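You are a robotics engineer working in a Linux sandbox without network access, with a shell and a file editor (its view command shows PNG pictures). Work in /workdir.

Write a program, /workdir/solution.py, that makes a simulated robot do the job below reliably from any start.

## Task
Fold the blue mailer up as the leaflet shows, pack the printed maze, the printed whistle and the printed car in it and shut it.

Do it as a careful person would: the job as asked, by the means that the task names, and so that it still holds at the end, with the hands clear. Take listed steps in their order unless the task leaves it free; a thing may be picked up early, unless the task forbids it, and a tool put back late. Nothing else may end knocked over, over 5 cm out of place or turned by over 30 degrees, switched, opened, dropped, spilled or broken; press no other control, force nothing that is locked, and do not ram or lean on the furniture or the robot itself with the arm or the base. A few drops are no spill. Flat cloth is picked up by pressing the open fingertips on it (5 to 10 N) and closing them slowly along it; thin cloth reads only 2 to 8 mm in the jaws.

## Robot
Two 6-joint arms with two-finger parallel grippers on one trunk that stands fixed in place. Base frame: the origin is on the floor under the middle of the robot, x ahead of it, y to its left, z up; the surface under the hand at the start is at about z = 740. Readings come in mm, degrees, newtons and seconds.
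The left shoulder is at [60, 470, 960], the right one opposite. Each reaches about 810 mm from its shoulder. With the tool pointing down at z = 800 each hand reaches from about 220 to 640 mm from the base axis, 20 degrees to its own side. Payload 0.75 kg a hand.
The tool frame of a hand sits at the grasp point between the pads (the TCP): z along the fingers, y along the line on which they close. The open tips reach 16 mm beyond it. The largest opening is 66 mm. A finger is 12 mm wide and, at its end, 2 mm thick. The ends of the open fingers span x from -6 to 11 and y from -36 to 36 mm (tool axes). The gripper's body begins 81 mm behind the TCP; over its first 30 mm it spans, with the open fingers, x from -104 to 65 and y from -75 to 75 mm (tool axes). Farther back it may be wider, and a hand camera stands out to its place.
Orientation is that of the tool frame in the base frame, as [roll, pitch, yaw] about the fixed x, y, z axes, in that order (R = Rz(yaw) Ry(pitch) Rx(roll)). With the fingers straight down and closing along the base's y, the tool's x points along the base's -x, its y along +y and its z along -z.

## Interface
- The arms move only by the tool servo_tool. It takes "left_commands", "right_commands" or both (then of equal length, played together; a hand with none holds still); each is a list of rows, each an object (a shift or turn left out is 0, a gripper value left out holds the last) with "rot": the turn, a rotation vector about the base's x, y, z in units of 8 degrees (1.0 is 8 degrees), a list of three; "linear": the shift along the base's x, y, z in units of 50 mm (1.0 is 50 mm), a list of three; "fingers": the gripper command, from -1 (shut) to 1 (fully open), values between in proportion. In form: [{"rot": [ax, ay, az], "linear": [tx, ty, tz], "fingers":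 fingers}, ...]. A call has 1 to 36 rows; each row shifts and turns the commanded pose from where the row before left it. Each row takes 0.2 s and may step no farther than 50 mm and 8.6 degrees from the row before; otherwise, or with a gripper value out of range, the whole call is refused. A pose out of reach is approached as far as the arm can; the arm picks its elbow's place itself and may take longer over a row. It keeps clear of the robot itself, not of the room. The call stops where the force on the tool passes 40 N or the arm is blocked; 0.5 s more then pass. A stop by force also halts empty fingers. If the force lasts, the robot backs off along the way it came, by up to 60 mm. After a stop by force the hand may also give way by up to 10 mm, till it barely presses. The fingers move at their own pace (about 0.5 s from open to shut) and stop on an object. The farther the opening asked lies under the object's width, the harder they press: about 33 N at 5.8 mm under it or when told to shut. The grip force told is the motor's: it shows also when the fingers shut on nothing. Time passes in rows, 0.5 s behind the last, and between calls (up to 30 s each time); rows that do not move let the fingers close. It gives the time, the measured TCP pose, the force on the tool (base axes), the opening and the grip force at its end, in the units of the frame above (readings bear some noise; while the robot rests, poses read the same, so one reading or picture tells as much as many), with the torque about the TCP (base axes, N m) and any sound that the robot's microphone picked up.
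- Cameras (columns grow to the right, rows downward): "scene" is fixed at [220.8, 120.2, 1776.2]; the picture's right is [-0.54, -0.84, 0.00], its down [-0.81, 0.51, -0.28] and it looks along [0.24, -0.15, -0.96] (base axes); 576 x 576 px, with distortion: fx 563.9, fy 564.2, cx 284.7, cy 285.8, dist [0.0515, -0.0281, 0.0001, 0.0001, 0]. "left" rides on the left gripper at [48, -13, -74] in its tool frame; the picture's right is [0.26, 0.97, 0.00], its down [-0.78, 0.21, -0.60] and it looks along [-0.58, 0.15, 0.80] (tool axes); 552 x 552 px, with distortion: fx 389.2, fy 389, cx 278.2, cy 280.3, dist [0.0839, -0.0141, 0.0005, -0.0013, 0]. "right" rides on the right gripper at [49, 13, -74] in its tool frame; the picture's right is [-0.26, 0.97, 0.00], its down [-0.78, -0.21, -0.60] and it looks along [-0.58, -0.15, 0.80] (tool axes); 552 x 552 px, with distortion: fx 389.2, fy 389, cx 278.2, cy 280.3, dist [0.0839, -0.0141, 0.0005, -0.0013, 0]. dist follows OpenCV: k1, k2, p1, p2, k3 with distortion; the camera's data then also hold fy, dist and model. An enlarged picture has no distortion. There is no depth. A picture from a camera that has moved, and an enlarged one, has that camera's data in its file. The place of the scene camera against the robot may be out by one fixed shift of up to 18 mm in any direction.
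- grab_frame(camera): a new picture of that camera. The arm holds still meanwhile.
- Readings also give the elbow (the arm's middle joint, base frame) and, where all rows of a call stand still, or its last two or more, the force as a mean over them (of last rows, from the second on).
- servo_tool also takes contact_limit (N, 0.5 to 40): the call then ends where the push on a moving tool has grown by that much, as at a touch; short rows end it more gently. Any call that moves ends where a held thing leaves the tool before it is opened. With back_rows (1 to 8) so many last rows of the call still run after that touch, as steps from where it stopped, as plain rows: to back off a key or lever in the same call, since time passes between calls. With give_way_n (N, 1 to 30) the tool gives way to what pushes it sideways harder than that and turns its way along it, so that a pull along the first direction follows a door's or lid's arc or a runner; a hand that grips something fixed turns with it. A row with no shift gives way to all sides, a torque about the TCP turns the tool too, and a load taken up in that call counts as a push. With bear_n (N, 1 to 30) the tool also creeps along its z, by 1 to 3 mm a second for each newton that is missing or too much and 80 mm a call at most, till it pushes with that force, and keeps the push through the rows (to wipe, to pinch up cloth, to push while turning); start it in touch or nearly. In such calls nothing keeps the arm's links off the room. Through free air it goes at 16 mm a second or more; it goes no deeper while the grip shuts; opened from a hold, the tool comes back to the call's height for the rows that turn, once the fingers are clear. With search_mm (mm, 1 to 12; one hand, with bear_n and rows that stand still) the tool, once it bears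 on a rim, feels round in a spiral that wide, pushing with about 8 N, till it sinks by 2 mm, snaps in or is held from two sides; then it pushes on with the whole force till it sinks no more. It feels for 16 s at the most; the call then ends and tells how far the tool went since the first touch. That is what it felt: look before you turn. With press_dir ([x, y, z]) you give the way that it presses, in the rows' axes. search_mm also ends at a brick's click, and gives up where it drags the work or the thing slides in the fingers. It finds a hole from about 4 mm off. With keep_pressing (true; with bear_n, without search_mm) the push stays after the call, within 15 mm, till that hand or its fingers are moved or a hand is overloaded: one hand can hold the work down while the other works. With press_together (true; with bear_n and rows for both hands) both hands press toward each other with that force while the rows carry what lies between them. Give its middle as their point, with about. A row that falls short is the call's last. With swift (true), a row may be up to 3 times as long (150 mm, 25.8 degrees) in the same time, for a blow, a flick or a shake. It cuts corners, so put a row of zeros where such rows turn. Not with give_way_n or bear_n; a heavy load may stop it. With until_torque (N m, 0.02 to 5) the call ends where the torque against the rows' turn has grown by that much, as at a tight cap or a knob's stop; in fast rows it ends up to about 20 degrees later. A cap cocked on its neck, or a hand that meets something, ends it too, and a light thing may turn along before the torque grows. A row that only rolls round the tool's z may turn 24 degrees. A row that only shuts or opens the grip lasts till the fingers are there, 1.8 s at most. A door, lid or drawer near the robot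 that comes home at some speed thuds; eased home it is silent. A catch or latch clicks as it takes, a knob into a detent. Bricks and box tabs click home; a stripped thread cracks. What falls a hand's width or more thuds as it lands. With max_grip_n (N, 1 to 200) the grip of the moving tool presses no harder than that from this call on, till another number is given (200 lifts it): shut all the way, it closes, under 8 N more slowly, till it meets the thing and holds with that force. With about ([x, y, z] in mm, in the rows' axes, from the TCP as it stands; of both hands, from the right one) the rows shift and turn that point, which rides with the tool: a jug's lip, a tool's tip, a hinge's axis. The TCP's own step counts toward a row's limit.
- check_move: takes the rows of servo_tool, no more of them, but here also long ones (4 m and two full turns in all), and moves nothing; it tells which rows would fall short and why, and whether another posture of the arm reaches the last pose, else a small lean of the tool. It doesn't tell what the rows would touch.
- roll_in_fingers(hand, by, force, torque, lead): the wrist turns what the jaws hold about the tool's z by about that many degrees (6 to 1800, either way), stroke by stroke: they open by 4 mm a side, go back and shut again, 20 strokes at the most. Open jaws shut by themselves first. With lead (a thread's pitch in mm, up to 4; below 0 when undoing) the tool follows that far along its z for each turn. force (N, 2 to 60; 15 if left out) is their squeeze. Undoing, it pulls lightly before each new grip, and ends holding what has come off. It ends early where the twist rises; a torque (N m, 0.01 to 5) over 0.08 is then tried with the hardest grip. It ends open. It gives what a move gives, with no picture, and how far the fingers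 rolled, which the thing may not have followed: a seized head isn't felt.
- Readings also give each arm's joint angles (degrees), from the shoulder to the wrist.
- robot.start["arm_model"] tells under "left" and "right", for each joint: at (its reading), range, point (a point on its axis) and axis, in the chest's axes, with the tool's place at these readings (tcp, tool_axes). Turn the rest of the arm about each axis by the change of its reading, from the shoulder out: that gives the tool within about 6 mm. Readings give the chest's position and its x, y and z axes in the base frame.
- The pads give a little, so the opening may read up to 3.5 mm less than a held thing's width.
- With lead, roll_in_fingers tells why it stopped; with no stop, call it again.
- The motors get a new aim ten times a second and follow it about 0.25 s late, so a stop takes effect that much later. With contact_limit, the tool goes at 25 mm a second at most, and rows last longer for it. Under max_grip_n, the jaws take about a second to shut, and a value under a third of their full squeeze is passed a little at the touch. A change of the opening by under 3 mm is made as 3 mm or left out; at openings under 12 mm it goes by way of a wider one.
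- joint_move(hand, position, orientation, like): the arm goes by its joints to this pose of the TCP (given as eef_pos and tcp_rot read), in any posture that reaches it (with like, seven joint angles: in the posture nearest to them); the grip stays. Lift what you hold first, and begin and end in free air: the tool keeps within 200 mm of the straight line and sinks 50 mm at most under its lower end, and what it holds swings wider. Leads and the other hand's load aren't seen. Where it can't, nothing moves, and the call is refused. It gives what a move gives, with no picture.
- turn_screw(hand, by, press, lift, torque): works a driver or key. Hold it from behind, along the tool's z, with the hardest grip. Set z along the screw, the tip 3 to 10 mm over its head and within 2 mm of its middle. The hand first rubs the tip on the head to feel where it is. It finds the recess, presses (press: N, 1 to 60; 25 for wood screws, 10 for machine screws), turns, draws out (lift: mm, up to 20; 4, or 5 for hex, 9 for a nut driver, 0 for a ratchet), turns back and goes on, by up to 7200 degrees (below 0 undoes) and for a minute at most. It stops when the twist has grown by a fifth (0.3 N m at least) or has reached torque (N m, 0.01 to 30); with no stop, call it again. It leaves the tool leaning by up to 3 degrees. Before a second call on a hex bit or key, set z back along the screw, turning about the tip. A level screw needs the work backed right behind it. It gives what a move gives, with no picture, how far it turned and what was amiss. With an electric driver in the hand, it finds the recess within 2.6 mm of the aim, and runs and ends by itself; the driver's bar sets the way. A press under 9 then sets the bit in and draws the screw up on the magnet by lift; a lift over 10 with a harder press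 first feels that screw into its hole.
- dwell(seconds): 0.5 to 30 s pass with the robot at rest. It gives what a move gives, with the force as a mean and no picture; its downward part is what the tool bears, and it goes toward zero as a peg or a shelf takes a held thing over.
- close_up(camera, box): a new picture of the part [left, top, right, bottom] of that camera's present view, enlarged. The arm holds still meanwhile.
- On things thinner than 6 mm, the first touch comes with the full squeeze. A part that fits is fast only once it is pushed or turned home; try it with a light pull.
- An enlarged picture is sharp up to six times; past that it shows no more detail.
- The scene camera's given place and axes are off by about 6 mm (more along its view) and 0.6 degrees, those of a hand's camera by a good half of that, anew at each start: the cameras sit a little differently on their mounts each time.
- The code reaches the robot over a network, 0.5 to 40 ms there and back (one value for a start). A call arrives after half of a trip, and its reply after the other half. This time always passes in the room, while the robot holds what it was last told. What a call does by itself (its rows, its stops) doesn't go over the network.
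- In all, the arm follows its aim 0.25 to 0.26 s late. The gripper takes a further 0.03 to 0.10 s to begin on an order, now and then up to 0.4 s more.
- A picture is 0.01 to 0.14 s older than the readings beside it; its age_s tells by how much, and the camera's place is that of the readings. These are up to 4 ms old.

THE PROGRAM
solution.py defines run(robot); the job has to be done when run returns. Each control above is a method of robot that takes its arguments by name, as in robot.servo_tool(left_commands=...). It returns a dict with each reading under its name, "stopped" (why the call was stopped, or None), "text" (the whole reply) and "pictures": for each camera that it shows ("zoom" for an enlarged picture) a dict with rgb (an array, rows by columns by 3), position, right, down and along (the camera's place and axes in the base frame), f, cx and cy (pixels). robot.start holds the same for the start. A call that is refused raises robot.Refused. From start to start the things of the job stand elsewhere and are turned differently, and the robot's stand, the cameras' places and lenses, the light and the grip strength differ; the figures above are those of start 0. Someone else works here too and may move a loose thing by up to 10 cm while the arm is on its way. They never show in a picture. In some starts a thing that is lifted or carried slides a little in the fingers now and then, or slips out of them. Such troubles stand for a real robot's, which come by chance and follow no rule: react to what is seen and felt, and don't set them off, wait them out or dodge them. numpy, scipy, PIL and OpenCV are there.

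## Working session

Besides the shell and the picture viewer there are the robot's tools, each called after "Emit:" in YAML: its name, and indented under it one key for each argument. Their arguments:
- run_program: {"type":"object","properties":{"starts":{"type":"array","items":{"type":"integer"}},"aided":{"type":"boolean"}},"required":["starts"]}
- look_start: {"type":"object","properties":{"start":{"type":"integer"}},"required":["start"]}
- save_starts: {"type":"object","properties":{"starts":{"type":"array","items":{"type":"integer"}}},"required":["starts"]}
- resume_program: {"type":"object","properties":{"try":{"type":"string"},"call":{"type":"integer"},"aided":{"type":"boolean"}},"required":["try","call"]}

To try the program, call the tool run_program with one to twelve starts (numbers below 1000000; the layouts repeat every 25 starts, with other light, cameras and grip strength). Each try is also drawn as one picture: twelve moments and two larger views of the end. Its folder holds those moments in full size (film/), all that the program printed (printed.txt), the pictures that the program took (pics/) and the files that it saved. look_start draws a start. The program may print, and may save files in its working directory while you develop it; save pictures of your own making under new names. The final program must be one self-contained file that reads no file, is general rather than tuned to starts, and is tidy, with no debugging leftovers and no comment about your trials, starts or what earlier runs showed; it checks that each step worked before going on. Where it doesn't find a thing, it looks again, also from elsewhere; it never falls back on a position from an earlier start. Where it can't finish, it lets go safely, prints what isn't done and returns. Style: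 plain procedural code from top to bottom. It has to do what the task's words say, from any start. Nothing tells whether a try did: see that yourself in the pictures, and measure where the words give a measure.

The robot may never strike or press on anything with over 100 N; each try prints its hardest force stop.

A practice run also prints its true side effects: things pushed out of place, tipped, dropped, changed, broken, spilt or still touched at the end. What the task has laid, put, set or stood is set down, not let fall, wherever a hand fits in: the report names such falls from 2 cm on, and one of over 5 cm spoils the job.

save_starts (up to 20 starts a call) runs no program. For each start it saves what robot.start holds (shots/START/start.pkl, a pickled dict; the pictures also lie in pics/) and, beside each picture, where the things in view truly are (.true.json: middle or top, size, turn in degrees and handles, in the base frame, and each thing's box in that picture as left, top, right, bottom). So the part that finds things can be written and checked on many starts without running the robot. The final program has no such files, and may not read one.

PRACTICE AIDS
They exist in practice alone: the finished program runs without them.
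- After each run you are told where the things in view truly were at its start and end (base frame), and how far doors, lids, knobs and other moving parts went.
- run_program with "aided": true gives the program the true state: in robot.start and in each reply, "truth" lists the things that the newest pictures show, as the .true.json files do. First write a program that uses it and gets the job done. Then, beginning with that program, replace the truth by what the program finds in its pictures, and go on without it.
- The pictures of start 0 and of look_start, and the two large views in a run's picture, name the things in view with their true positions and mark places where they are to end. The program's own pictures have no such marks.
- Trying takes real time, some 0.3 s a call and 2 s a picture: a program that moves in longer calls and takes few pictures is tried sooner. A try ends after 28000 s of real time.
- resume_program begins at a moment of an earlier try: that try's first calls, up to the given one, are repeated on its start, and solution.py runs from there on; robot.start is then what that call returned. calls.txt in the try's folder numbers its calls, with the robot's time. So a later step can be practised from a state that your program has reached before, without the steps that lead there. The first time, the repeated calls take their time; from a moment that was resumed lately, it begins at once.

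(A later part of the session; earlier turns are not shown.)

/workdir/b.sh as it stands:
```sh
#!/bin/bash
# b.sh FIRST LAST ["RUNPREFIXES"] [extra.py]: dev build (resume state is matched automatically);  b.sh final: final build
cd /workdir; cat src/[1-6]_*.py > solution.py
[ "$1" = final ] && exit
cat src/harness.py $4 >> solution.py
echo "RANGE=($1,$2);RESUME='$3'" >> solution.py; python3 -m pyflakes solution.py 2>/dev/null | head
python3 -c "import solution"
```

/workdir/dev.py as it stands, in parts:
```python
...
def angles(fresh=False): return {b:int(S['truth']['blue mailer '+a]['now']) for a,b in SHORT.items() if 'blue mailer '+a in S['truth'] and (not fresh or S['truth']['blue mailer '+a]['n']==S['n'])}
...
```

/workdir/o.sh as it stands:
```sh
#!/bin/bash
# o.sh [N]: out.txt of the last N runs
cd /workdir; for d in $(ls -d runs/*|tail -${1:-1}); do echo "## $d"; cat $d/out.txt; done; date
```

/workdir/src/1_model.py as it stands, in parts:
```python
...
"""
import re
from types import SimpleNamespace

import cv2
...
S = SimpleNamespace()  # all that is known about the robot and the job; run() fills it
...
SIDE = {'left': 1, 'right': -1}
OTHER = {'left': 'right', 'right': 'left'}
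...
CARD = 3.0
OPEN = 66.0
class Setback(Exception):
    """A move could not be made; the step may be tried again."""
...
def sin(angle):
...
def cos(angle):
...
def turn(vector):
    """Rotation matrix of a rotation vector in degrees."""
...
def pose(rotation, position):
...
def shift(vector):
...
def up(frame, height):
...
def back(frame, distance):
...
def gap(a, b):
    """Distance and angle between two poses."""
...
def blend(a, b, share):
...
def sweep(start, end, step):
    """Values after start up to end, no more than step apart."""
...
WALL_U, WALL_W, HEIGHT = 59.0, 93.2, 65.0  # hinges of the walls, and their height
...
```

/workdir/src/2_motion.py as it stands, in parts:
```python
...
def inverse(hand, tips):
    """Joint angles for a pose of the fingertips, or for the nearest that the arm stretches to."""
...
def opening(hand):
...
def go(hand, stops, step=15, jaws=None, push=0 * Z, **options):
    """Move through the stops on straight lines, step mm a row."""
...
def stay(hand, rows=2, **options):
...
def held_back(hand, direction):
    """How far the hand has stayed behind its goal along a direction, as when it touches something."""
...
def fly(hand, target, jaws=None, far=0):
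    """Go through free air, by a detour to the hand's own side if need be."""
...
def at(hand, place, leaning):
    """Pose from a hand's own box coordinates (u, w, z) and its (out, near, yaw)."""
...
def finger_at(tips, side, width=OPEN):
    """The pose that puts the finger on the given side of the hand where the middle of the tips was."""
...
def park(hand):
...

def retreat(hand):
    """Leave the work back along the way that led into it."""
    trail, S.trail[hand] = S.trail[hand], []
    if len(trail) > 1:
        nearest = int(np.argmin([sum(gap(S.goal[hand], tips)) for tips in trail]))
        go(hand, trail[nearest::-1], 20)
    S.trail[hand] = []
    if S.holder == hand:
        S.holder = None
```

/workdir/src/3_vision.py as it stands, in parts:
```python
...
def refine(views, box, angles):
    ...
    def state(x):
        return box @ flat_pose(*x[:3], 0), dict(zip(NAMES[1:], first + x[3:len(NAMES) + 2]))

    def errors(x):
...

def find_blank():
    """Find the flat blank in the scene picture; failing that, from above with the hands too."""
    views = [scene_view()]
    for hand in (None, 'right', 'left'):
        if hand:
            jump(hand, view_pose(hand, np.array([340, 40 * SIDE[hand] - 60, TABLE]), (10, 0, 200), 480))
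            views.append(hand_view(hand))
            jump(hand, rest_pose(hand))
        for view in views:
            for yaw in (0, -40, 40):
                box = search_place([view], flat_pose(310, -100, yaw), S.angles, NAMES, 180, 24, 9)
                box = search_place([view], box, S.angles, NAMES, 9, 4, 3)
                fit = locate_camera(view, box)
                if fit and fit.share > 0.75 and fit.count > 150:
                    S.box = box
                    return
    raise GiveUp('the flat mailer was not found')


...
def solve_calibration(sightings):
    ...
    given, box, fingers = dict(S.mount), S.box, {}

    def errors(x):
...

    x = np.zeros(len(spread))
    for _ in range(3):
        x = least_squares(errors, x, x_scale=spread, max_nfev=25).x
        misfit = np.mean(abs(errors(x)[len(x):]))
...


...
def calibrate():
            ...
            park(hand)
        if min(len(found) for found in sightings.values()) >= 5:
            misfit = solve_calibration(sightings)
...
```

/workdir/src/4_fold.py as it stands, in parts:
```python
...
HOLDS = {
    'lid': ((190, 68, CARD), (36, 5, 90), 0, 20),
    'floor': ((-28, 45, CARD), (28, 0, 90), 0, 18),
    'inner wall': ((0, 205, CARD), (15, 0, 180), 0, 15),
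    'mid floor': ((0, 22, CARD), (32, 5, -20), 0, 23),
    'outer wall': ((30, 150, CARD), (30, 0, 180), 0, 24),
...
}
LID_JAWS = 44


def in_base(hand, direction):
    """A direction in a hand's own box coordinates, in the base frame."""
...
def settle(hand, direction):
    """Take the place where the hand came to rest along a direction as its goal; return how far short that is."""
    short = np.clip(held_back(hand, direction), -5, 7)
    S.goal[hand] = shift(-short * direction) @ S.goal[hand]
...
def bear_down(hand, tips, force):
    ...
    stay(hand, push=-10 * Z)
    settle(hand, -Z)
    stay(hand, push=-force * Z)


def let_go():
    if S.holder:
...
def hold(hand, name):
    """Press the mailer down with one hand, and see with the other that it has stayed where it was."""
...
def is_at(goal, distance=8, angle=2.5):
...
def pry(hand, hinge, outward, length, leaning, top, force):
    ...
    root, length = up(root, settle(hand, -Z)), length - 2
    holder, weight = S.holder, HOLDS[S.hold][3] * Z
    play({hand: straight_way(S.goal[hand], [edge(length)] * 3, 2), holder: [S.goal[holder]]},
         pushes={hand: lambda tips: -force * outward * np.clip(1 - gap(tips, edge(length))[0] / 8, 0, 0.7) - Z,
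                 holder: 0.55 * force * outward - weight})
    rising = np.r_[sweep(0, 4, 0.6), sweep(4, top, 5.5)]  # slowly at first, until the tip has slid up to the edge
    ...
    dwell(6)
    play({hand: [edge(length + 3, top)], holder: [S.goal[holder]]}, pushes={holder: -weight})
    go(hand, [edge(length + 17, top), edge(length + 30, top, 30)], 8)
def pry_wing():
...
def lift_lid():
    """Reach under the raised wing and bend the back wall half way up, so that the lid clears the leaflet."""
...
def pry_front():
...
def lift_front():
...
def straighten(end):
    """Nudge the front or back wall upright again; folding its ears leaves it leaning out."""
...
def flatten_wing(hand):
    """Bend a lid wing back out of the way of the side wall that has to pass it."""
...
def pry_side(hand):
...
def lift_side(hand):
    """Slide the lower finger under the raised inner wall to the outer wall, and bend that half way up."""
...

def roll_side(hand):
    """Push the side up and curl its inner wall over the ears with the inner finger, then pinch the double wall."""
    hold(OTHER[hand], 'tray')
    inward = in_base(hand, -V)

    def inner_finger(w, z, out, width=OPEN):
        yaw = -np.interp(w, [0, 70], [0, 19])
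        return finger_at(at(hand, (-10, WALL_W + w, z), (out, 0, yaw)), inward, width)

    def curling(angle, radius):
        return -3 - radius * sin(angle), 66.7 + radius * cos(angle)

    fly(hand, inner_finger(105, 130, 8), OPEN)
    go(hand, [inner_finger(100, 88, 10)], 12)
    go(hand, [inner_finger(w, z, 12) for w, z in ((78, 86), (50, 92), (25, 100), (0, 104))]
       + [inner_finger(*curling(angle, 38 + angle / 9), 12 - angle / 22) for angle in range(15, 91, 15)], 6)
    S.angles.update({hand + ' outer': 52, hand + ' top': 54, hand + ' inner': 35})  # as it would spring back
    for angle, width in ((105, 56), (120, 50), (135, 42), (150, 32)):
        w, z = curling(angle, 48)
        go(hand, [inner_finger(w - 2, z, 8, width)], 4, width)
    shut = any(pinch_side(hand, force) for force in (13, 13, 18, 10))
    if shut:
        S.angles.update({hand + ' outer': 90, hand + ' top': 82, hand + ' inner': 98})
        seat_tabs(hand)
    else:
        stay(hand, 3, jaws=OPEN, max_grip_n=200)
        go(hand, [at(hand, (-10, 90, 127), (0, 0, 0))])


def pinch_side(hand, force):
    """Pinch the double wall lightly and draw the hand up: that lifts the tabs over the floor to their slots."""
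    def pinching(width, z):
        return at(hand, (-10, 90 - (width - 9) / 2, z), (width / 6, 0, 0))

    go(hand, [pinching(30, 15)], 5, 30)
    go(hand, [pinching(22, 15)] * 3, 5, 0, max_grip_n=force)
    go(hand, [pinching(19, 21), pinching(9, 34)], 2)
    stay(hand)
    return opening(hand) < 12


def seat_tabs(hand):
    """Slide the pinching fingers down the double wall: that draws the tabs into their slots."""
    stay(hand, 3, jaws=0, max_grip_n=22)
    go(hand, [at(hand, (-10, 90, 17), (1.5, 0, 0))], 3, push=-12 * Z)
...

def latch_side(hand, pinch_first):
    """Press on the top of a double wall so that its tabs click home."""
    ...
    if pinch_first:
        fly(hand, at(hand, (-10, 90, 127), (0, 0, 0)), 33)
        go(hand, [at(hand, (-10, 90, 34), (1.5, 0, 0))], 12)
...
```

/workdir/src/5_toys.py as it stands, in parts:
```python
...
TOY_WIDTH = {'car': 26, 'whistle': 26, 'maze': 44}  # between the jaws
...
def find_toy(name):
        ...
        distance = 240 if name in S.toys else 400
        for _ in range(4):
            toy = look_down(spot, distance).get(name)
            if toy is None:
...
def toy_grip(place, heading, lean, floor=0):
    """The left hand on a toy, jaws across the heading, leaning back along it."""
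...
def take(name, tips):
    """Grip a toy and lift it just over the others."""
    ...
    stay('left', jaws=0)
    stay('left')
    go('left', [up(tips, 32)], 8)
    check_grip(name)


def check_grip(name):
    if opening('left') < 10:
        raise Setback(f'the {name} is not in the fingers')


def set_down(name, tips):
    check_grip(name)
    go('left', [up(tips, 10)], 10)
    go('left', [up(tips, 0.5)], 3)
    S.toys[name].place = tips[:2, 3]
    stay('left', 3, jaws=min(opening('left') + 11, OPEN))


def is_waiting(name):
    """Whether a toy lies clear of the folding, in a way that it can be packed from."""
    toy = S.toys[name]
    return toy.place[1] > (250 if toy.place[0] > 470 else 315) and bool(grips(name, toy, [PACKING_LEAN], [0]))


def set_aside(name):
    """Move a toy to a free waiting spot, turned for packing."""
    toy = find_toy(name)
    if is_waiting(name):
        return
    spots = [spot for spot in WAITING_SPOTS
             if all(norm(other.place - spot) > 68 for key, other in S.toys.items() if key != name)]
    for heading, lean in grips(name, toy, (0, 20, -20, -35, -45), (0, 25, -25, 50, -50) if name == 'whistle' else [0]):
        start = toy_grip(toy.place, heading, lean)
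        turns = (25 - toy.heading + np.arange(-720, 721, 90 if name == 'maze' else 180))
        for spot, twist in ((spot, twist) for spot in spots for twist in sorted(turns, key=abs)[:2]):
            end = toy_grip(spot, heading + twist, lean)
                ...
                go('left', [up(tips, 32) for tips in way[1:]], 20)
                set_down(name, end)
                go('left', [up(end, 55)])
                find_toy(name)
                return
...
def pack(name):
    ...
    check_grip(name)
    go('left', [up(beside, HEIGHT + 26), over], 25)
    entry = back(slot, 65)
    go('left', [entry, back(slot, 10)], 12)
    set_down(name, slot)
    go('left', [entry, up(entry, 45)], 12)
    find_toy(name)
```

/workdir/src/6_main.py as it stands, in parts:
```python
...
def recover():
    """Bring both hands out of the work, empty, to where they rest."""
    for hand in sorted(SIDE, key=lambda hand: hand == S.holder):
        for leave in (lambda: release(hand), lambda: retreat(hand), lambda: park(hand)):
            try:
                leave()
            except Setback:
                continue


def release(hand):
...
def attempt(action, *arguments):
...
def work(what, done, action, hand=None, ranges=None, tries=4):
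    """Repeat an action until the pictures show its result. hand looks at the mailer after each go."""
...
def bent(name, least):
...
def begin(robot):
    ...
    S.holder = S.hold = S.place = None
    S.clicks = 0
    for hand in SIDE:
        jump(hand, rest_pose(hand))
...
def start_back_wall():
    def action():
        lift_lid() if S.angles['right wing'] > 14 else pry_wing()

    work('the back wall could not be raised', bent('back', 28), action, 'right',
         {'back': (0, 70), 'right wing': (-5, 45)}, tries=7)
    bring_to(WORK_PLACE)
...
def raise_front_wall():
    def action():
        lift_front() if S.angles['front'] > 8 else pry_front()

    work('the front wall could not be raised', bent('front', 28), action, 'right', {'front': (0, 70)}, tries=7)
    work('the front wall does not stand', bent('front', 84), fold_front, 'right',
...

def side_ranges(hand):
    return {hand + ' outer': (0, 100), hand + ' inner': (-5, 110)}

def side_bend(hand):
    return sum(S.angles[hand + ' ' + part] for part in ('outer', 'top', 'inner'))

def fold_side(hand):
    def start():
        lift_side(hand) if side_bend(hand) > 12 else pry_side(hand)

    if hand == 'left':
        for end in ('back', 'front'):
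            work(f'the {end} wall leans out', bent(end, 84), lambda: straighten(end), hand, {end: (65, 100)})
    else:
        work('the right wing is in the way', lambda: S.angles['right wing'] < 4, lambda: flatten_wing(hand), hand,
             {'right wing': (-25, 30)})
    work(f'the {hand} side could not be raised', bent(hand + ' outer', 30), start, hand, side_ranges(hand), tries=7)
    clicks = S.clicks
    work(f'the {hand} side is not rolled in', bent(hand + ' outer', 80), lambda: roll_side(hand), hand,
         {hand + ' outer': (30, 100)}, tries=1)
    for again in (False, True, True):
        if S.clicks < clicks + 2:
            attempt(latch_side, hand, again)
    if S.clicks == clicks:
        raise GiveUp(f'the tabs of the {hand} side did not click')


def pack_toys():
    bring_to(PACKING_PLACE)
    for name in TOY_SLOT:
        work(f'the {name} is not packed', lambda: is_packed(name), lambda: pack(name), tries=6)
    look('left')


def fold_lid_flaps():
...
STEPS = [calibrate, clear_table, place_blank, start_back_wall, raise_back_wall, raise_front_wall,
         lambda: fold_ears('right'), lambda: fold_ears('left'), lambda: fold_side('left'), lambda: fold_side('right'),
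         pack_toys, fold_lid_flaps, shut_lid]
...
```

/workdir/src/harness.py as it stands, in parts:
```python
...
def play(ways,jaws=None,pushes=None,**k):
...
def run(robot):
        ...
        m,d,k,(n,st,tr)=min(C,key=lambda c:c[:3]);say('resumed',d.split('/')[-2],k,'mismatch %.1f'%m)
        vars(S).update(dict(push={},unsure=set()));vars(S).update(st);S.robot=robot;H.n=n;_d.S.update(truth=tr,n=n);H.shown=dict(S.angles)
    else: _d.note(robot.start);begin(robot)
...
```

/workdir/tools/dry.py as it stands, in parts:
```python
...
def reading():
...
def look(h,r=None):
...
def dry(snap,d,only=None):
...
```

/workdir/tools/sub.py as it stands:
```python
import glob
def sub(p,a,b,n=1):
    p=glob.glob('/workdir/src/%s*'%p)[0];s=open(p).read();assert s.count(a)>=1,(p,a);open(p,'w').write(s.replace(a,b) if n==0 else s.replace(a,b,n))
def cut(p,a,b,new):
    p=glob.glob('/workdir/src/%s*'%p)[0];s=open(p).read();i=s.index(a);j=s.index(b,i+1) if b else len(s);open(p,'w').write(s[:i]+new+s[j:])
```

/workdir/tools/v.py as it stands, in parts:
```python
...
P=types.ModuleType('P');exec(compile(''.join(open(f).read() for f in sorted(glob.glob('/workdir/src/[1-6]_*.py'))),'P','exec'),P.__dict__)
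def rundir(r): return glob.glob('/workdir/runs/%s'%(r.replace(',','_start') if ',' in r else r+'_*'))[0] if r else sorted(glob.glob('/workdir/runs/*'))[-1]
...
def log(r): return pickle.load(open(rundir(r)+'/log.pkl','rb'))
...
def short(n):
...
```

```bash
cd /workdir && cat > tools/roll.py <<'E'
"""roll.py RUNS: one line per roll_side: pinch results and seat forces"""
from v import *
for d in sorted(sum((glob.glob('/workdir/runs/%s*'%a) for a in sys.argv[1:]),[])):
    L=pickle.load(open(d+'/log.pkl','rb'));T=open(d+'/out.txt').read().splitlines()
    acts=[(int(x.split()[0]),x.split()[1:]) for x in T if x[:1].isdigit()]+[(9999,['end'])];heard={int(x.split()[0]):x.count('click') for x in T if ' heard ' in x}
    for (n,w),(m,_) in zip(acts,acts[1:]):
        if w[0] not in('roll_side','latch_side'): continue
        h=w[1];k=h[0].upper();s=''
        Q=[l for l in L if n<l['n']<=m]
        for l,nx in zip(Q,Q[1:]+[dict(by='')]):
            A={short(a):b for a,b in l['A'].items()};st='%.0f/%.0f/%.0f'%(A['outer'+k],A['top'+k],A['inner'+k])
            if l['by']=='pinch_side' and l['rows']==2: s+=' P[%s w%.0f F%.0f]'%(st,l['read'][h+'_width'],l['read'][h+'_ft_force'][2])
            if l['by']=='seat_tabs' and l['rows']!=3 and nx['by']=='seat_tabs': s+=' S[%s F%.0f]'%(st,l['read'][h+'_ft_force'][2])
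            if heard.get(l['n']): s+=' click%d'%heard[l['n']]
        print(d[-7:],n,w[0][:5],k,s,'end',st)
E
python3 tools/roll.py 076 077
```

```text
_start0 386 roll_ L  P[90/99/54 w29 F7] P[90/70/105 w12 F-10] S[90/81/100 F26] click2 end 90/81/98
_start0 455 roll_ R  P[89/98/60 w29 F3] P[90/70/110 w9 F-14] S[90/81/99 F27] click2 end 90/81/98
_start1 407 roll_ L  P[90/99/57 w30 F7] P[90/71/109 w9 F-11] S[90/80/100 F25] click2 end 90/80/99
_start1 477 roll_ R  P[90/99/58 w29 F3] P[90/70/110 w9 F-13] S[90/80/100 F24] click2 end 90/80/99
_start2 345 roll_ L  P[90/99/58 w29 F-0] P[90/70/110 w9 F-15] S[90/72/108 F25] end 90/79/101
_start2 367 latch L  click2 end 90/82/97
_start2 421 roll_ R  P[90/100/58 w30 F4] P[90/71/109 w9 F-14] S[90/81/100 F31] click2 end 90/81/98
_start4 362 roll_ L  P[90/99/58 w31 F3] P[90/70/110 w8 F-14] S[90/81/99 F23] click2 end 90/81/98
_start4 428 roll_ R  P[90/99/57 w30 F4] P[90/73/107 w9 F-14] S[90/80/100 F26] click2 end 90/81/98
start10 374 roll_ L  P[90/99/58 w31 F3] P[90/71/109 w9 F-13] S[90/80/100 F25] click2 end 90/80/99
start10 440 roll_ R  P[90/99/58 w30 F4] P[90/70/110 w9 F-14] S[90/81/100 F28] click2 end 90/81/98
start12 375 roll_ L  P[90/99/56 w30 F-0] P[90/70/110 w9 F-16] S[90/81/100 F26] click2 end 90/81/98
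start12 444 roll_ R  P[90/99/58 w30 F4] P[90/70/110 w9 F-14] S[90/80/100 F30] click2 end 90/80/99
_start5 348 roll_ L  P[90/99/58 w31 F2] P[90/70/110 w9 F-14] end 90/70/110
_start6 386 roll_ L  P[90/100/57 w29 F4] P[90/70/108 w10 F-8] S[90/81/99 F22] click2 end 90/81/98
_start6 456 roll_ R  P[90/99/58 w30 F3] P[90/74/106 w9 F-12] S[90/81/99 F23] click2 end 90/81/98
_start7 363 roll_ L  P[90/100/55 w29 F4] P[90/71/109 w9 F-13] S[90/81/100 F26] click2 end 90/81/98
_start7 429 roll_ R  P[90/99/58 w30 F4] P[90/70/110 w9 F-13] S[90/81/99 F26] click2 end 90/81/98
_start8 362 roll_ L  P[89/98/58 w31 F4] P[90/70/110 w9 F-14] S[90/81/100 F26] click2 end 90/80/99
_start8 443 roll_ R  P[90/99/58 w30 F5] P[90/70/110 w9 F-14] S[90/80/100 F29] click2 end 90/80/99
_start9 352 roll_ L  P[90/99/54 w30 F0] P[89/75/96 w14 F-10] P[90/70/110 w9 F-17] S[90/76/104 F22] end 90/78/101
_start9 378 latch L  click2 end 90/81/99
_start9 432 roll_ R  P[89/98/61 w30 F3] P[90/70/110 w9 F-17] S[90/81/99 F26] click2 end 90/81/98
```

```bash
cd /workdir && cat > tools/maxf.py <<'E'
"""maxf.py RUNS: largest force readings per function (working hand / holder)"""
from v import *
import collections
M=collections.defaultdict(list)
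for d in sorted(sum((glob.glob('/workdir/runs/%s*'%a) for a in sys.argv[1:]),[])):
    L=pickle.load(open(d+'/log.pkl','rb'));m=collections.defaultdict(float)
    for l in L:
        for h in P.SIDE:
            k=(l['by'],'work' if h in l['hands'] else 'idle');m[k]=max(m[k],np.linalg.norm(l['read'][h+'_ft_force']))
    for k,x in m.items(): M[k].append(x)
for k,x in sorted(M.items(),key=lambda kv:-max(kv[1])):
    if max(x)>31: print(*k,np.sort(x)[::-1][:6].round())
E
python3 tools/maxf.py 076 077
```

```text
bear_down work [41. 37. 36. 35. 34. 34.]
fly idle [38. 35. 35. 34. 34. 34.]
hand_view idle [38. 35. 35. 34. 34. 34.]
pinch_side idle [38. 36. 35. 35. 34. 34.]
pry work [37. 36. 35. 35. 35. 34.]
pry idle [36. 36. 35. 35. 34. 34.]
seat_tabs idle [36. 35. 33. 33. 33. 33.]
fold_ear idle [35. 34. 33. 33. 32. 30.]
lift_side idle [34. 34. 34. 33. 32. 32.]
straighten idle [34. 34. 33. 33. 31. 30.]
roll_side idle [34. 34. 34. 33. 32. 32.]
flatten_wing idle [33. 32. 31. 31. 31. 31.]
bear_down idle [33. 30. 18. 18. 18. 17.]
seat_tabs work [32. 31. 30. 30. 28. 27.]
jump idle [32. 32. 31. 30. 30. 30.]
retreat idle [31. 29. 10.  9.  9.  9.]
```

```bash
cd /workdir/tools && python3 - <<'E'
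from sub import *
# motion: explicit way out
sub('2','''def retreat(hand):
    """Leave the work back along the way that led into it."""
''','''def way_out(hand, tips):
    """From here on, the hand is to leave the work straight to this pose rather than the way it came."""
    S.trail[hand] = [tips, S.goal[hand]]


def retreat(hand):
    """Leave the work back along the way that led into it."""
''')
# holds: keep the reading under the robot's limit
sub('4','''    settle(hand, -Z)
    stay(hand, push=-force * Z)
''','''    settle(hand, -Z)
    stay(hand, push=-0.7 * force * Z)
    spare = MOST_FORCE - norm(S.reading[hand + '_ft_force'])
    stay(hand, push=-min(force, 0.7 * force + spare / 1.3) * Z)
''')
sub('4','LID_JAWS = 44\n','MOST_FORCE = 33  # the reading includes the joints\' friction, and the robot stops at 40\nLID_JAWS = 44\n')
sub('4',"holder, weight = S.holder, HOLDS[S.hold][3] * Z","holder, weight = S.holder, S.push[S.holder]")
sub('4',"holder: 0.55 * force * outward - weight})","holder: weight + 0.55 * force * outward})")
sub('4',"pushes={holder: -weight})","pushes={holder: weight})")
cut('4','def roll_side(hand):','def pinch_side','''def roll_side(hand):
    """Push the side up and curl its inner wall over the ears with the inner finger, then pinch the double wall."""
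    hold(OTHER[hand], 'tray')
    inward, hinge = in_base(hand, -V), at(hand, (0, WALL_W, CARD / 2), (0, 0, 0))[:3, 3]

    def inner_finger(w, z, out, width=OPEN):
        yaw = -np.interp(w, [0, 70], [0, 19])
        return finger_at(at(hand, (-10, WALL_W + w, z), (out, 0, yaw)), inward, width)

    def curling(angle, radius, offset=0):
        return offset - 3 - radius * sin(angle), 66.7 + radius * cos(angle)

    def astride(angle):
        tipped = pose(turn(np.cross(inward, Z) * (90 - angle)), hinge) @ shift(-hinge)
        return tipped @ inner_finger(*curling(100, 48, -4), 8, 58) @ pose(turn((90 - angle) / 3 * SIDE[hand] * Z), 0)

    if S.angles[hand + ' top'] > 30:  # curled once already: take it between the fingers where it has sprung back to
        start = S.angles[hand + ' outer'] - 6
        fly(hand, back(astride(start), 80), 58)
        go(hand, [astride(start)], 10)
        go(hand, [astride(angle) for angle in sweep(start, 90, 5)], 6)
    else:
        fly(hand, inner_finger(105, 130, 8), OPEN)
        go(hand, [inner_finger(100, 88, 10)], 12)
        go(hand, [inner_finger(w, z, 12) for w, z in ((78, 86), (50, 92), (25, 100), (0, 104))]
           + [inner_finger(*curling(angle, 38 + angle / 9), 12 - angle / 22) for angle in range(15, 91, 15)], 6)
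    S.angles.update({hand + ' outer': 52, hand + ' top': 54, hand + ' inner': 35})  # as it would spring back
    way_out(hand, over_side(hand))
    for angle, width in ((105, 56), (120, 50), (135, 42), (150, 32)):
        go(hand, [inner_finger(*curling(angle, 48, -2), 8, width)], 4, width)
    if any(pinch_side(hand, force) for force in (13, 13, 18, 10)):
        S.angles.update({hand + ' outer': 90, hand + ' top': 82, hand + ' inner': 98})
        seat_tabs(hand)
    else:
        stay(hand, 3, jaws=OPEN, max_grip_n=200)
        go(hand, [over_side(hand)])


def over_side(hand):
    return at(hand, (-10, 90, 127), (0, 0, 0))


''')
cut('4','''    stay(hand, 3, jaws=0, max_grip_n=22)''','def latch_side','''    way_out(hand, over_side(hand))
    settle(hand, Z)
    stay(hand, 3, jaws=0, max_grip_n=22)
    go(hand, [at(hand, (-10, 90, 17), (1.5, 0, 0))], 3, push=-12 * Z)
    stay(hand, 3, jaws=33, max_grip_n=200)
    go(hand, [over_side(hand)])


''')
sub('4',"fly(hand, at(hand, (-10, 90, 127), (0, 0, 0)), 33)","fly(hand, over_side(hand), 33)")
# toys
sub('5','''    stay('left')
    go('left', [up(tips, 32)], 8)
''','''    stay('left')
    S.carrying, S.trail['left'] = True, [tips]
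    go('left', [up(tips, 32)], 8)
''')
cut('5','def check_grip','def is_waiting','''def check_grip(name):
    if opening('left') < 10:
        raise Setback(f'the {name} is not in the fingers')


def set_down(name, tips, approach):
    """Lower a toy till it rests, open the fingers and leave along the approach."""
    check_grip(name)
    S.carrying, S.toys[name].place = False, tips[:2, 3]
    way_out('left', approach)
    go('left', [blend(tips, approach, 10 / gap(tips, approach)[0])], 10)
    go('left', [up(tips, -1.5)], 3)
    stay('left', 3, jaws=min(max(opening('left'), TOY_WIDTH[name]) + 11, OPEN))
    go('left', [approach], 12)


def put_back():
    """Return a toy that is still in the fingers to where it was taken from."""
    if S.carrying:
        S.carrying = False
        if opening('left') > 10:
            retreat('left')
        way_out('left', back(S.goal['left'], 50))


''')
sub('5','''                set_down(name, end)
                go('left', [up(end, 55)])
''','''                set_down(name, end, up(end, 55))
''')
sub('5','''    go('left', [up(beside, HEIGHT + 26), over], 25)
    entry = back(slot, 65)
    go('left', [entry, back(slot, 10)], 12)
    set_down(name, slot)
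    go('left', [entry, up(entry, 45)], 12)
''','''    go('left', [up(beside, HEIGHT + 26), over, entry], 25)
    set_down(name, slot, entry)
    go('left', [up(entry, 45)], 12)
''')
sub('5',"    start = toy_grip(toy.place, heading, lean)\n    take(name, start)\n    play(","    entry = back(slot, 65)\n    take(name, toy_grip(toy.place, heading, lean))\n    play(")
# main
sub('6','''    for hand in sorted(SIDE, key=lambda hand: hand == S.holder):
        for leave in (lambda: release(hand), lambda: retreat(hand), lambda: park(hand)):
            try:
                leave()
            except Setback:
                continue
''','''    with suppress(Setback):
        put_back()
    for hand in sorted(SIDE, key=lambda hand: hand == S.holder):
        for leave in (release, retreat, park):
            with suppress(Setback):
                leave(hand)
''')
sub('1','import re\n','import re\nfrom contextlib import suppress\n')
sub('6','''    S.clicks = 0
''','''    S.clicks, S.carrying = 0, False
''')
cut('6','def fold_side(hand):','def pack_toys','''def fold_side(hand):
    outer, clicks, presses = hand + ' outer', S.clicks, count()

    def start():
        if side_bend(hand) > 12:
            lift_side(hand)
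        else:
            pry_side(hand)

    def finish():
        if S.angles[outer] < 80:
            roll_side(hand)
        else:
            latch_side(hand, pinch_first=next(presses) > 0)

    if hand == 'left':
        for end in ('back', 'front'):
            work(f'the {end} wall leans out', bent(end, 84), lambda: straighten(end), hand, {end: (65, 100)})
    else:
        work('the right wing is in the way', lambda: S.angles['right wing'] < 4, lambda: flatten_wing(hand), hand,
             {'right wing': (-25, 30)})
    work(f'the {hand} side could not be raised', bent(outer, 30), start, hand,
         {outer: (0, 100), hand + ' inner': (-5, 110)}, tries=12)
    work(f'the tabs of the {hand} side did not click home', lambda: S.angles[outer] >= 80 and S.clicks >= clicks + 2,
         finish, hand, {outer: (30, 100)}, tries=7)


''')
cut('6','def side_ranges','def side_bend','')
sub('1','from types import','from itertools import count\nfrom types import')
sub('6','''        lift_lid() if S.angles['right wing'] > 14 else pry_wing()
''','''        if S.angles['right wing'] > 14:
            lift_lid()
        else:
            pry_wing()
''')
sub('6','''        lift_front() if S.angles['front'] > 8 else pry_front()
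''','''        if S.angles['front'] > 8:
            lift_front()
        else:
            pry_front()
''')
sub('6',"(-5, 45)}, tries=7)","(-5, 45)}, tries=12)")
sub('6',"{'front': (0, 70)}, tries=7)","{'front': (0, 70)}, tries=12)")
# calibration: the blank must not have moved meanwhile
sub('3','''        find_blank()
        sightings = {}
''','''        S.box, sightings = find_blank(), {}
''')
sub('3','''                    S.box = box
                    return
''','''                    return box
''')
sub('3',"if min(len(found) for found in sightings.values()) >= 5:","if min(len(found) for found in sightings.values()) >= 5 and is_at(find_blank(), 10, 3):")
sub('3','''    for _ in range(3):
        S.box, sightings''','''    for _ in range(4):
        S.box, sightings''')
E
cd ..; grep -n "count" src/*.py | head -30
```

```text
src/1_model.py:10:from itertools import count
src/1_model.py:128:    """Mirrored polygon, counter-clockwise."""
src/1_model.py:186:                count, along = int(norm(b - a) / 5), unit(b - a)
src/1_model.py:187:                rows += [[number, *(a + (i + 0.5) / count * (b - a)), 0, along[1], -along[0], 0] for i in range(count)]
src/2_motion.py:82:    S.clicks += str(reply.get('heard', '')).count('click')
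src/2_motion.py:104:        count = max(1, int(np.ceil(max(distance / step, angle / 6) - 1e-3)))
src/2_motion.py:105:        way += [blend(start, stop, (i + 1) / count) for i in range(count)]
src/2_motion.py:116:        count = int(max(distance / 35, angle / 7, abs(change).max() / 10)) + 1
src/2_motion.py:117:        way += [forward(hand, q + (i + 1) / count * change) for i in range(count)]
src/2_motion.py:148:    count, pushes = max(len(way) for way in ways.values()), dict(pushes or {})
src/2_motion.py:149:    ways = {hand: way + way[-1:] * (count - len(way)) for hand, way in ways.items()}
src/2_motion.py:150:    widths = jaws if isinstance(jaws, list) else [jaws] * count
src/2_motion.py:152:    while first < count:
src/2_motion.py:168:        first = min(first + int(row.group(1)), count - 1)  # card slipping between the fingers is no reason to halt
src/2_motion.py:170:            ways[hand], pushes[hand] = [S.goal[hand]] * count, S.push.get(hand, 0 * Z)
src/3_vision.py:176:    """Errors whose squares grow only slowly beyond scale, so that stray edges count little."""
src/3_vision.py:287:                if fit and fit.share > 0.75 and fit.count > 150:
src/3_vision.py:308:                           share=share, count=len(edges.points))
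src/6_main.py:121:    outer, clicks, presses = hand + ' outer', S.clicks, count()
```

```bash
cd /workdir/tools && python3 - <<'E'
from sub import *
sub('1','from itertools import count\n','')
sub('1','import re\n','import itertools\nimport re\n')
sub('6','S.clicks, count()','S.clicks, itertools.count()')
E
cd ..; cat > /tmp/d.py <<'E'
import sys;sys.path.insert(0,'/workdir/tools')
import dry;from dry import *
def reroll(h,a):
    S.angles.update({'front':88,'back':88,h+' outer':a,h+' top':54,h+' inner':35,**{f'{s} {e} ear':88 for s in P.SIDE for e in('front','back')}});P.roll_side(h)
P.reroll=reroll;W=P.WORK_PLACE
dry.seq=lambda:[(W,'reroll',h,a) for h in P.SIDE for a in (45,60)]
snap=pickle.load(open(rundir('077,12')+'/snaps.pkl','rb'))[13][1]
for d in [(0,0,0),(12,0,3),(-12,0,-3),(0,12,-3),(0,-12,3),(-10,-10,-4),(-10,10,4)]: dry.dry(snap,d)
E
python3 /tmp/d.py
```

```text
Traceback (most recent call last):
  File "/tmp/d.py", line 8, in <module>
    for d in [(0,0,0),(12,0,3),(-12,0,-3),(0,12,-3),(0,-12,3),(-10,-10,-4),(-10,10,4)]: dry.dry(snap,d)
                                                                                        ^^^^^^^
AttributeError: 'function' object has no attribute 'dry'
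```

```bash
cd /workdir; sed -i 's/import dry;from dry import \*/import dry as D;from dry import */; s/^dry.seq/D.seq/; s/dry.dry(/D.dry(/' /tmp/d.py; python3 /tmp/d.py
```

```text
(0, 0, 0) reroll left UNREACH roll_side l q[  47.   39.   88.   45.   34. -176.]=0 SETBACK out of reach in ['reroll', 'roll_side', 'go', 'play']=0
(0, 0, 0) reroll right UNREACH roll_side r q[  33.   23.  112.   31.   37. -176.]=0 SETBACK out of reach in ['reroll', 'roll_side', 'go', 'play']=0
(12, 0, 3) reroll right UNREACH roll_side r q[  31.   26.  107.   31.   40. -179.]=0 SETBACK out of reach in ['reroll', 'roll_side', 'go', 'play']=0
(12, 0, 3) reroll right UNREACH roll_side r q[  31.   26.  107.   30.   40. -178.]=0 SETBACK out of reach in ['reroll', 'roll_side', 'go', 'play']=0
(-12, 0, -3) reroll left UNREACH roll_side l q[  47.   39.   88.   46.   36. -179.]=0 SETBACK out of reach in ['reroll', 'roll_side', 'go', 'play']=0
(-12, 0, -3) reroll left UNREACH roll_side l q[  47.   39.   87.   44.   36. -177.]=0 SETBACK out of reach in ['reroll', 'roll_side', 'go', 'play']=0
(-12, 0, -3) reroll right UNREACH roll_side r q[ 32.  21. 118.  42.  33. 175.]=0 SETBACK out of reach in ['reroll', 'roll_side', 'go', 'play']=0
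(0, 12, -3) reroll left UNREACH roll_side l q[ 45.  39.  88.  46.  37. 179.]=0 SETBACK out of reach in ['reroll', 'roll_side', 'go', 'play']=0
(0, 12, -3) reroll left UNREACH roll_side l q[  45.   39.   87.   44.   37. -179.]=0 SETBACK out of reach in ['reroll', 'roll_side', 'go', 'play']=0
(0, 12, -3) reroll right UNREACH roll_side r q[ 32.  23. 115.  41.  33. 176.]=0 SETBACK out of reach in ['reroll', 'roll_side', 'go', 'play']=0
(0, 12, -3) reroll right UNREACH roll_side r q[ 33.  23. 114.  40.  34. 178.]=0 SETBACK out of reach in ['reroll', 'roll_side', 'go', 'play']=0
(0, -12, 3) reroll left UNREACH roll_side l q[ 48.  39.  91.  55.  29. 177.]=0 SETBACK out of reach in ['reroll', 'roll_side', 'go', 'play']=0
(0, -12, 3) reroll right UNREACH roll_side r q[ 30.  23. 111.  32.  39. 179.]=0 SETBACK out of reach in ['reroll', 'roll_side', 'go', 'play']=0
(0, -12, 3) reroll right UNREACH roll_side r q[ 31.  24. 111.  31.  39. 180.]=0 SETBACK out of reach in ['reroll', 'roll_side', 'go', 'play']=0
(-10, -10, -4) reroll left UNREACH roll_side l q[  47.   41.   84.   44.   37. -178.]=0 SETBACK out of reach in ['reroll', 'roll_side', 'go', 'play']=0
(-10, -10, -4) reroll left UNREACH roll_side l q[  48.   41.   83.   43.   38. -176.]=0 SETBACK out of reach in ['reroll', 'roll_side', 'go', 'play']=0
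(-10, 10, 4) reroll left UNREACH roll_side l q[  49.   36.   95.   48.   29. -175.]=0 SETBACK out of reach in ['reroll', 'roll_side', 'go', 'play']=0
(-10, 10, 4) reroll right UNREACH roll_side r q[  34.   24.  110.   31.   39. -178.]=0 SETBACK out of reach in ['reroll', 'roll_side', 'go', 'play']=0
(-10, 10, 4) reroll right UNREACH roll_side r q[  34.   24.  110.   30.   39. -177.]=0 SETBACK out of reach in ['reroll', 'roll_side', 'go', 'play']=0
```

```bash
cd /workdir; cat > /tmp/q.py <<'E'
import sys;sys.path.insert(0,'/workdir/tools')
from v import *
S=P.S;S.box=P.WORK_PLACE
for h in P.SIDE:
  for near in (0,-8,8):
    for out in (8,20,35,50,62):
        print(h,near,out,[int(P.inverse(h,P.at(h,(-10,100,60),(out,near,y)))[5]) for y in (-25,-12,0,12,25)],P.inverse(h,P.at(h,(-10,100,60),(out,near,0)))[3:5].round())
E
python3 /tmp/q.py
```

```text
left 0 8 [-103, -116, -128, -140, -153] [ 5. 64.]
left 0 20 [-114, -127, -139, -151, -164] [17. 48.]
left 0 35 [-141, -154, -166, -178, 168] [44. 34.]
left 0 50 [179, 166, 154, 142, 129] [83. 34.]
left 0 62 [156, 143, 131, 119, 106] [105.  44.]
left -8 8 [-107, -120, -132, -144, -157] [12. 74.]
left -8 20 [-117, -130, -142, -154, -167] [23. 58.]
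left -8 35 [-140, -153, -165, -177, 169] [45. 45.]
left -8 50 [-170, 176, 164, 152, 139] [74. 43.]
left -8 62 [168, 155, 143, 131, 118] [94. 49.]
left 8 8 [-97, -110, -122, -134, -147] [-3. 56.]
left 8 20 [-107, -120, -132, -144, -157] [ 9. 39.]
left 8 35 [-141, -154, -166, -178, 168] [43. 24.]
left 8 50 [163, 150, 138, 126, 113] [97. 27.]
left 8 62 [141, 128, 116, 104, 91] [118.  40.]
right 0 8 [-124, -137, -149, -161, -174] [ 9. 45.]
right 0 20 [-145, -158, -170, 177, 164] [29. 38.]
right 0 35 [-178, 168, 156, 144, 131] [59. 38.]
right 0 50 [155, 142, 130, 118, 105] [81. 48.]
right 0 62 [141, 128, 116, 104, 91] [90. 59.]
right -8 8 [-129, -142, -154, -166, -179] [14. 55.]
right -8 20 [-145, -158, -170, 177, 164] [29. 48.]
right -8 35 [-171, 175, 163, 151, 138] [52. 47.]
right -8 50 [165, 152, 140, 128, 115] [71. 54.]
right -8 62 [152, 139, 127, 115, 102] [82. 63.]
right 8 8 [-117, -130, -142, -154, -167] [ 2. 35.]
right 8 20 [-144, -157, -169, 178, 165] [28. 27.]
right 8 35 [169, 156, 144, 132, 119] [71. 29.]
right 8 50 [141, 128, 116, 104, 91] [94. 43.]
right 8 62 [129, 116, 104, 92, 79] [101.  57.]
```

```bash
cd /workdir/tools && python3 - <<'E'
from sub import *
cut('4',"    def astride(angle):","        go(hand, [astride(start)], 10)",'''    def astride(angle):
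        out, yaw, below = (np.interp(angle, [50, 90], ends) for ends in ([27, 8], [-28, 0], [7, 18]))
        place = (-10, WALL_W + HEIGHT * cos(angle) + 3, HEIGHT * sin(angle) - below)
        return finger_at(at(hand, place, (out, 0, yaw)), -inward, 54)

    if S.angles[hand + ' top'] > 30:  # curled once already: take it between the fingers where it has sprung back to
        start = S.angles[hand + ' outer'] - 7
        fly(hand, back(astride(start), 80), 54)
''')
sub('4',"inward, hinge = in_base(hand, -V), at(hand, (0, WALL_W, CARD / 2), (0, 0, 0))[:3, 3]","inward = in_base(hand, -V)")
E
cd ..; python3 /tmp/d.py; cat > exp/x1.py <<'E'
def _x():
    hand='left';look(hand,{'left outer':(30,100),'left inner':(0,110)}) if 0 else None
    S.angles.update({'left top':54,'left inner':35})
    clicks=S.clicks
    attempt(roll_side,hand);look(hand,{'left outer':(30,100)})
STEPS[8]=_x
E
python3 - <<'E'
import pickle
s=pickle.load(open('/workdir/runs/077_start5/snaps.pkl','rb'));print([k for k in s][-6:])
E
```

```text
['c305', 'c314', 'c322', 'c336', 'c348', 'c362']
```

```bash
cd /workdir; sed -i 's/vars(S).update(dict(push={},unsure=set()))/vars(S).update(dict(push={},unsure=set(),carrying=False))/' src/harness.py; cat > exp/x1.py <<'E'
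def _x():
    hand='left';recover();look(hand,{'left outer':(30,100)})
    attempt(roll_side,hand);look(hand,{'left outer':(30,100)})
STEPS[8]=_x
E
./b.sh 8 9 "077" exp/x1.py
```

```text
(no output)
```

Emit:
resume_program:
  try: "077_start5"
  call: 362
  aided: true

```text
start 5: the program ran to its end; ended at 997 s after 44 calls; force stops 1, the hardest at 45 N; side effects: order box is still touched; picture: runs/079_start5/film.png
truly, at the start (base frame, mm): blue mailer middle [297.0, -59.0, 741.0], turned -75.0 degrees; printed maze middle [422.0, 209.0, 748.0], turned -171.0 degrees; blue mailer inside top [301.0, -58.0, 743.0], turned -75.0 degrees; printed whistle middle [569.0, 135.0, 748.0], turned -95.0 degrees; printed car middle [546.0, 260.0, 749.0], turned 171.0 degrees; blue mailer back wall middle [386.0, -36.0, 741.0], turned to -0.0 degrees (shut 90.0, open 0.0); blue mailer right back ear middle [414.0, -149.0, 741.0], turned to 0.0 degrees (shut 90.0, open 0.0); blue mailer left back ear middle [355.0, 76.0, 741.0], turned to 0.0 degrees (shut 90.0, open 0.0); blue mailer right outer wall middle [329.0, -181.0, 741.0], turned to -0.0 degrees (shut 90.0, open 0.0); blue mailer lid middle [473.0, -13.0, 741.0], turned to -0.0 degrees (shut 90.0, open 0.0); blue mailer left outer wall middle [265.0, 63.0, 741.0], turned to -0.0 degrees (shut 90.0, open 0.0); blue mailer front wall middle [209.0, -82.0, 741.0], turned to 0.0 degrees (shut 90.0, open 0.0); blue mailer right wall top middle [338.0, -216.0, 741.0], turned to 0.0 degrees (shut 90.0, open 0.0); blue mailer right lid wing middle [500.0, -116.0, 741.0], turned to 0.0 degrees (shut 90.0, open 0.0); blue mailer left lid wing middle [446.0, 90.0, 741.0], turned to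 0.0 degrees (shut 90.0, open 0.0); blue mailer left wall top middle [256.0, 97.0, 741.0], turned to 0.0 degrees (shut 90.0, open 0.0)
truly, at the end (base frame, mm): blue mailer middle [395.0, -105.0, 741.0], turned -88.0 degrees; printed maze middle [532.0, 348.0, 748.0], turned -156.0 degrees; blue mailer inside top [399.0, -105.0, 743.0], turned -88.0 degrees; printed whistle middle [442.0, 347.0, 748.0], turned -175.0 degrees; printed car middle [546.0, 260.0, 749.0], turned 171.0 degrees; blue mailer front wall middle [335.0, -107.0, 774.0], turned to 88.5 degrees (shut 90.0, open 0.0); blue mailer right front ear middle [364.0, -196.0, 773.0], turned to 89.6 degrees (shut 90.0, open 0.0); blue mailer right outer wall middle [399.0, -231.0, 742.0], turned to 0.7 degrees (shut 90.0, open 0.0); blue mailer right back ear middle [433.0, -194.0, 774.0], turned to 90.2 degrees (shut 90.0, open 0.0); blue mailer right wall top middle [400.0, -267.0, 742.0], turned to 0.1 degrees (shut 90.0, open 0.0); blue mailer back wall middle [456.0, -103.0, 774.0], turned to 86.3 degrees (shut 90.0, open 0.0); blue mailer left front ear middle [359.0, -16.0, 773.0], turned to 89.5 degrees (shut 90.0, open 0.0); blue mailer left inner wall middle [393.0, -19.0, 776.0], turned to 102.8 degrees (shut 90.0, open 0.0); blue mailer left outer wall middle [393.0, -12.0, 774.0], turned to 89.7 degrees (shut 90.0, open 0.0); blue mailer left wall top middle [393.0, -15.0, 807.0], turned to 76.4 degrees (shut 90.0, open 0.0); blue mailer right inner wall middle [401.0, -302.0, 743.0], turned to -0.1 degrees (shut 90.0, open 0.0)
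truly, parts that move: blue mailer back wall turns from 90 (shut) to 0 (open) degrees: -0 at the start, -0.1 to 92.3 on the way, 86.3 at the end; blue mailer right back ear turns from 90 (shut) to 0 (open) degrees: 0 at the start, -22.3 to 151.5 on the way, 90.2 at the end; blue mailer left back ear turns from 90 (shut) to 0 (open) degrees: 0 at the start, -22.3 to 149.6 on the way, 89.5 at the end; blue mailer right outer wall turns from 90 (shut) to 0 (open) degrees: -0 at the start, -0 to 2.6 on the way, 0.7 at the end; blue mailer lid turns from 90 (shut) to 0 (open) degrees: -0 at the start, -1.2 to 7.6 on the way, -1.2 at the end; blue mailer left outer wall turns from 90 (shut) to 0 (open) degrees: -0 at the start, -0.2 to 90.4 on the way, 89.7 at the end; blue mailer front wall turns from 90 (shut) to 0 (open) degrees: 0 at the start, 0 to 148.1 on the way, 88.5 at the end; blue mailer right wall top turns from 90 (shut) to 0 (open) degrees: 0 at the start, 0 to 0.4 on the way, 0.1 at the end
ok
```

```bash
cd /workdir; ./o.sh 1 | cut -c1-180; python3 tools/lg.py "" 385 420 outerL topL innerL earBL earFL | grep -v " fly " | cut -c1-150
```

```text
## runs/079_start5
resumed 077_start5 c362 mismatch 0.2
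== step 8 call 362 t 907 real 390
362 recover
   375 see 0.69 405,-104,1.0 e8,3,0.6 outerL=49(52) topL=82(54) innerL=98(62) earFL=92(90) outerR=-1 earFR=91 earBR=91 wingR=19(21)
375 roll_side left
   387 see 0.67 405,-104,1.0 e8,3,0.5 topL=82(54) innerL=98(62)
   406 see 0.81 403,-103,2.3 e8,2,0.7 lid=1(-1) outerL=89 topL=82(76) innerL=98(103) wingL=0(-1)
== step 9 call 406 t 997 real 435
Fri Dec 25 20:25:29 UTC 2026
389 roll_side l r8 B397,-107,0.4 l[  1 119  56] d[-1.3 -1.8  6.5] F[-11  12   9] w54 outerL=56 topL=56 innerL=61 earBL=102 earFL=94
390 roll_side l r10 B397,-107,0.4 l[-9 71 51] d[ 1.3  1.5 -0.2] F[-10  17   1] w54 outerL=84 topL=54 innerL=63 earBL=93 earFL=92
391 roll_side l r1 B397,-107,0.4 l[-9 72 47] d[ 0.5  2.1 -3. ] F[-10  16   1] w54 outerL=83 topL=56 innerL=64 earBL=89 earFL=92
392 roll_side l r3 B397,-107,0.4 l[-9 72 39] d[ 1.1  0.6 -0.4] F[ 2 -4  4] w50 outerL=84 topL=60 innerL=68 earBL=89 earFL=92
393 roll_side l r3 B397,-107,0.4 l[-9 75 32] d[1.3 0.1 2.6] F[ 12 -17  -4] w41 outerL=86 topL=66 innerL=74 earBL=89 earFL=89
394 roll_side l r3 B397,-107,0.2 l[-7 79 30] d[ 2.6 -1.2  6.6] F[ 10 -15  -1] w31 outerL=88 topL=71 innerL=80 earBL=89 earFL=89
395 pinch_side l r2 B397,-107,0.2 l[-11  79  15] d[-1.1 -0.7 -0.1] F[-9 15  1] w30 outerL=88 topL=75 innerL=85 earBL=89 earFL=89
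396 pinch_side l r3 B397,-107,0.2 l[-11  84  14] d[-1.   0.3 -0.8] F[-4  9  5] w18 outerL=89 topL=76 innerL=95 earBL=89 earFL=90
397 pinch_side l r11 B394,-106,2.2 l[-17  90  19] d[ -7.2  -0.2 -15.3] F[  0  -3 -19] w9 outerL=90 topL=70 innerL=110 earBL=90 earFL=90
398 pinch_side l r2 B394,-106,2.3 l[-18  90  20] d[ -7.7  -0.  -14.3] F[ -1  -2 -19] w9 outerL=90 topL=70 innerL=110 earBL=90 earFL=90
399 seat_tabs l r3 B395,-106,2.1 l[-17  90  22] d[-7.2 -0.4 -5.3] F[ -2  -1 -13] w8 outerL=90 topL=70 innerL=110 earBL=90 earFL=90
400 seat_tabs l r4 B395,-105,1.6 l[-15  90  16] d[-5.3 -0.1 -1.5] F[ 3 -7 23] w8 outerL=90 topL=71 innerL=109 earBL=90 earFL=90
401 seat_tabs l r3 B395,-105,1.7 l[-14  94   4] d[ -4.3   4.1 -13.4] F[-7 11  2] w33 outerL=90 topL=75 innerL=104 earBL=90 earFL=90
402 seat_tabs l r8 B395,-105,1.6 l[-10  89 126] d[ 0.2 -1.2 -0.6] F[-10  16  -2] w33 outerL=90 topL=76 innerL=103 earBL=90 earFL=90
```

```bash
cd /workdir/tools && python3 - <<'E'
from sub import *
sub('4','np.clip(held_back(hand, direction), -5, 7)','np.clip(held_back(hand, direction), -5, 16)')
E
cd ..; ./b.sh 0 13
```

```text
(no output)
```

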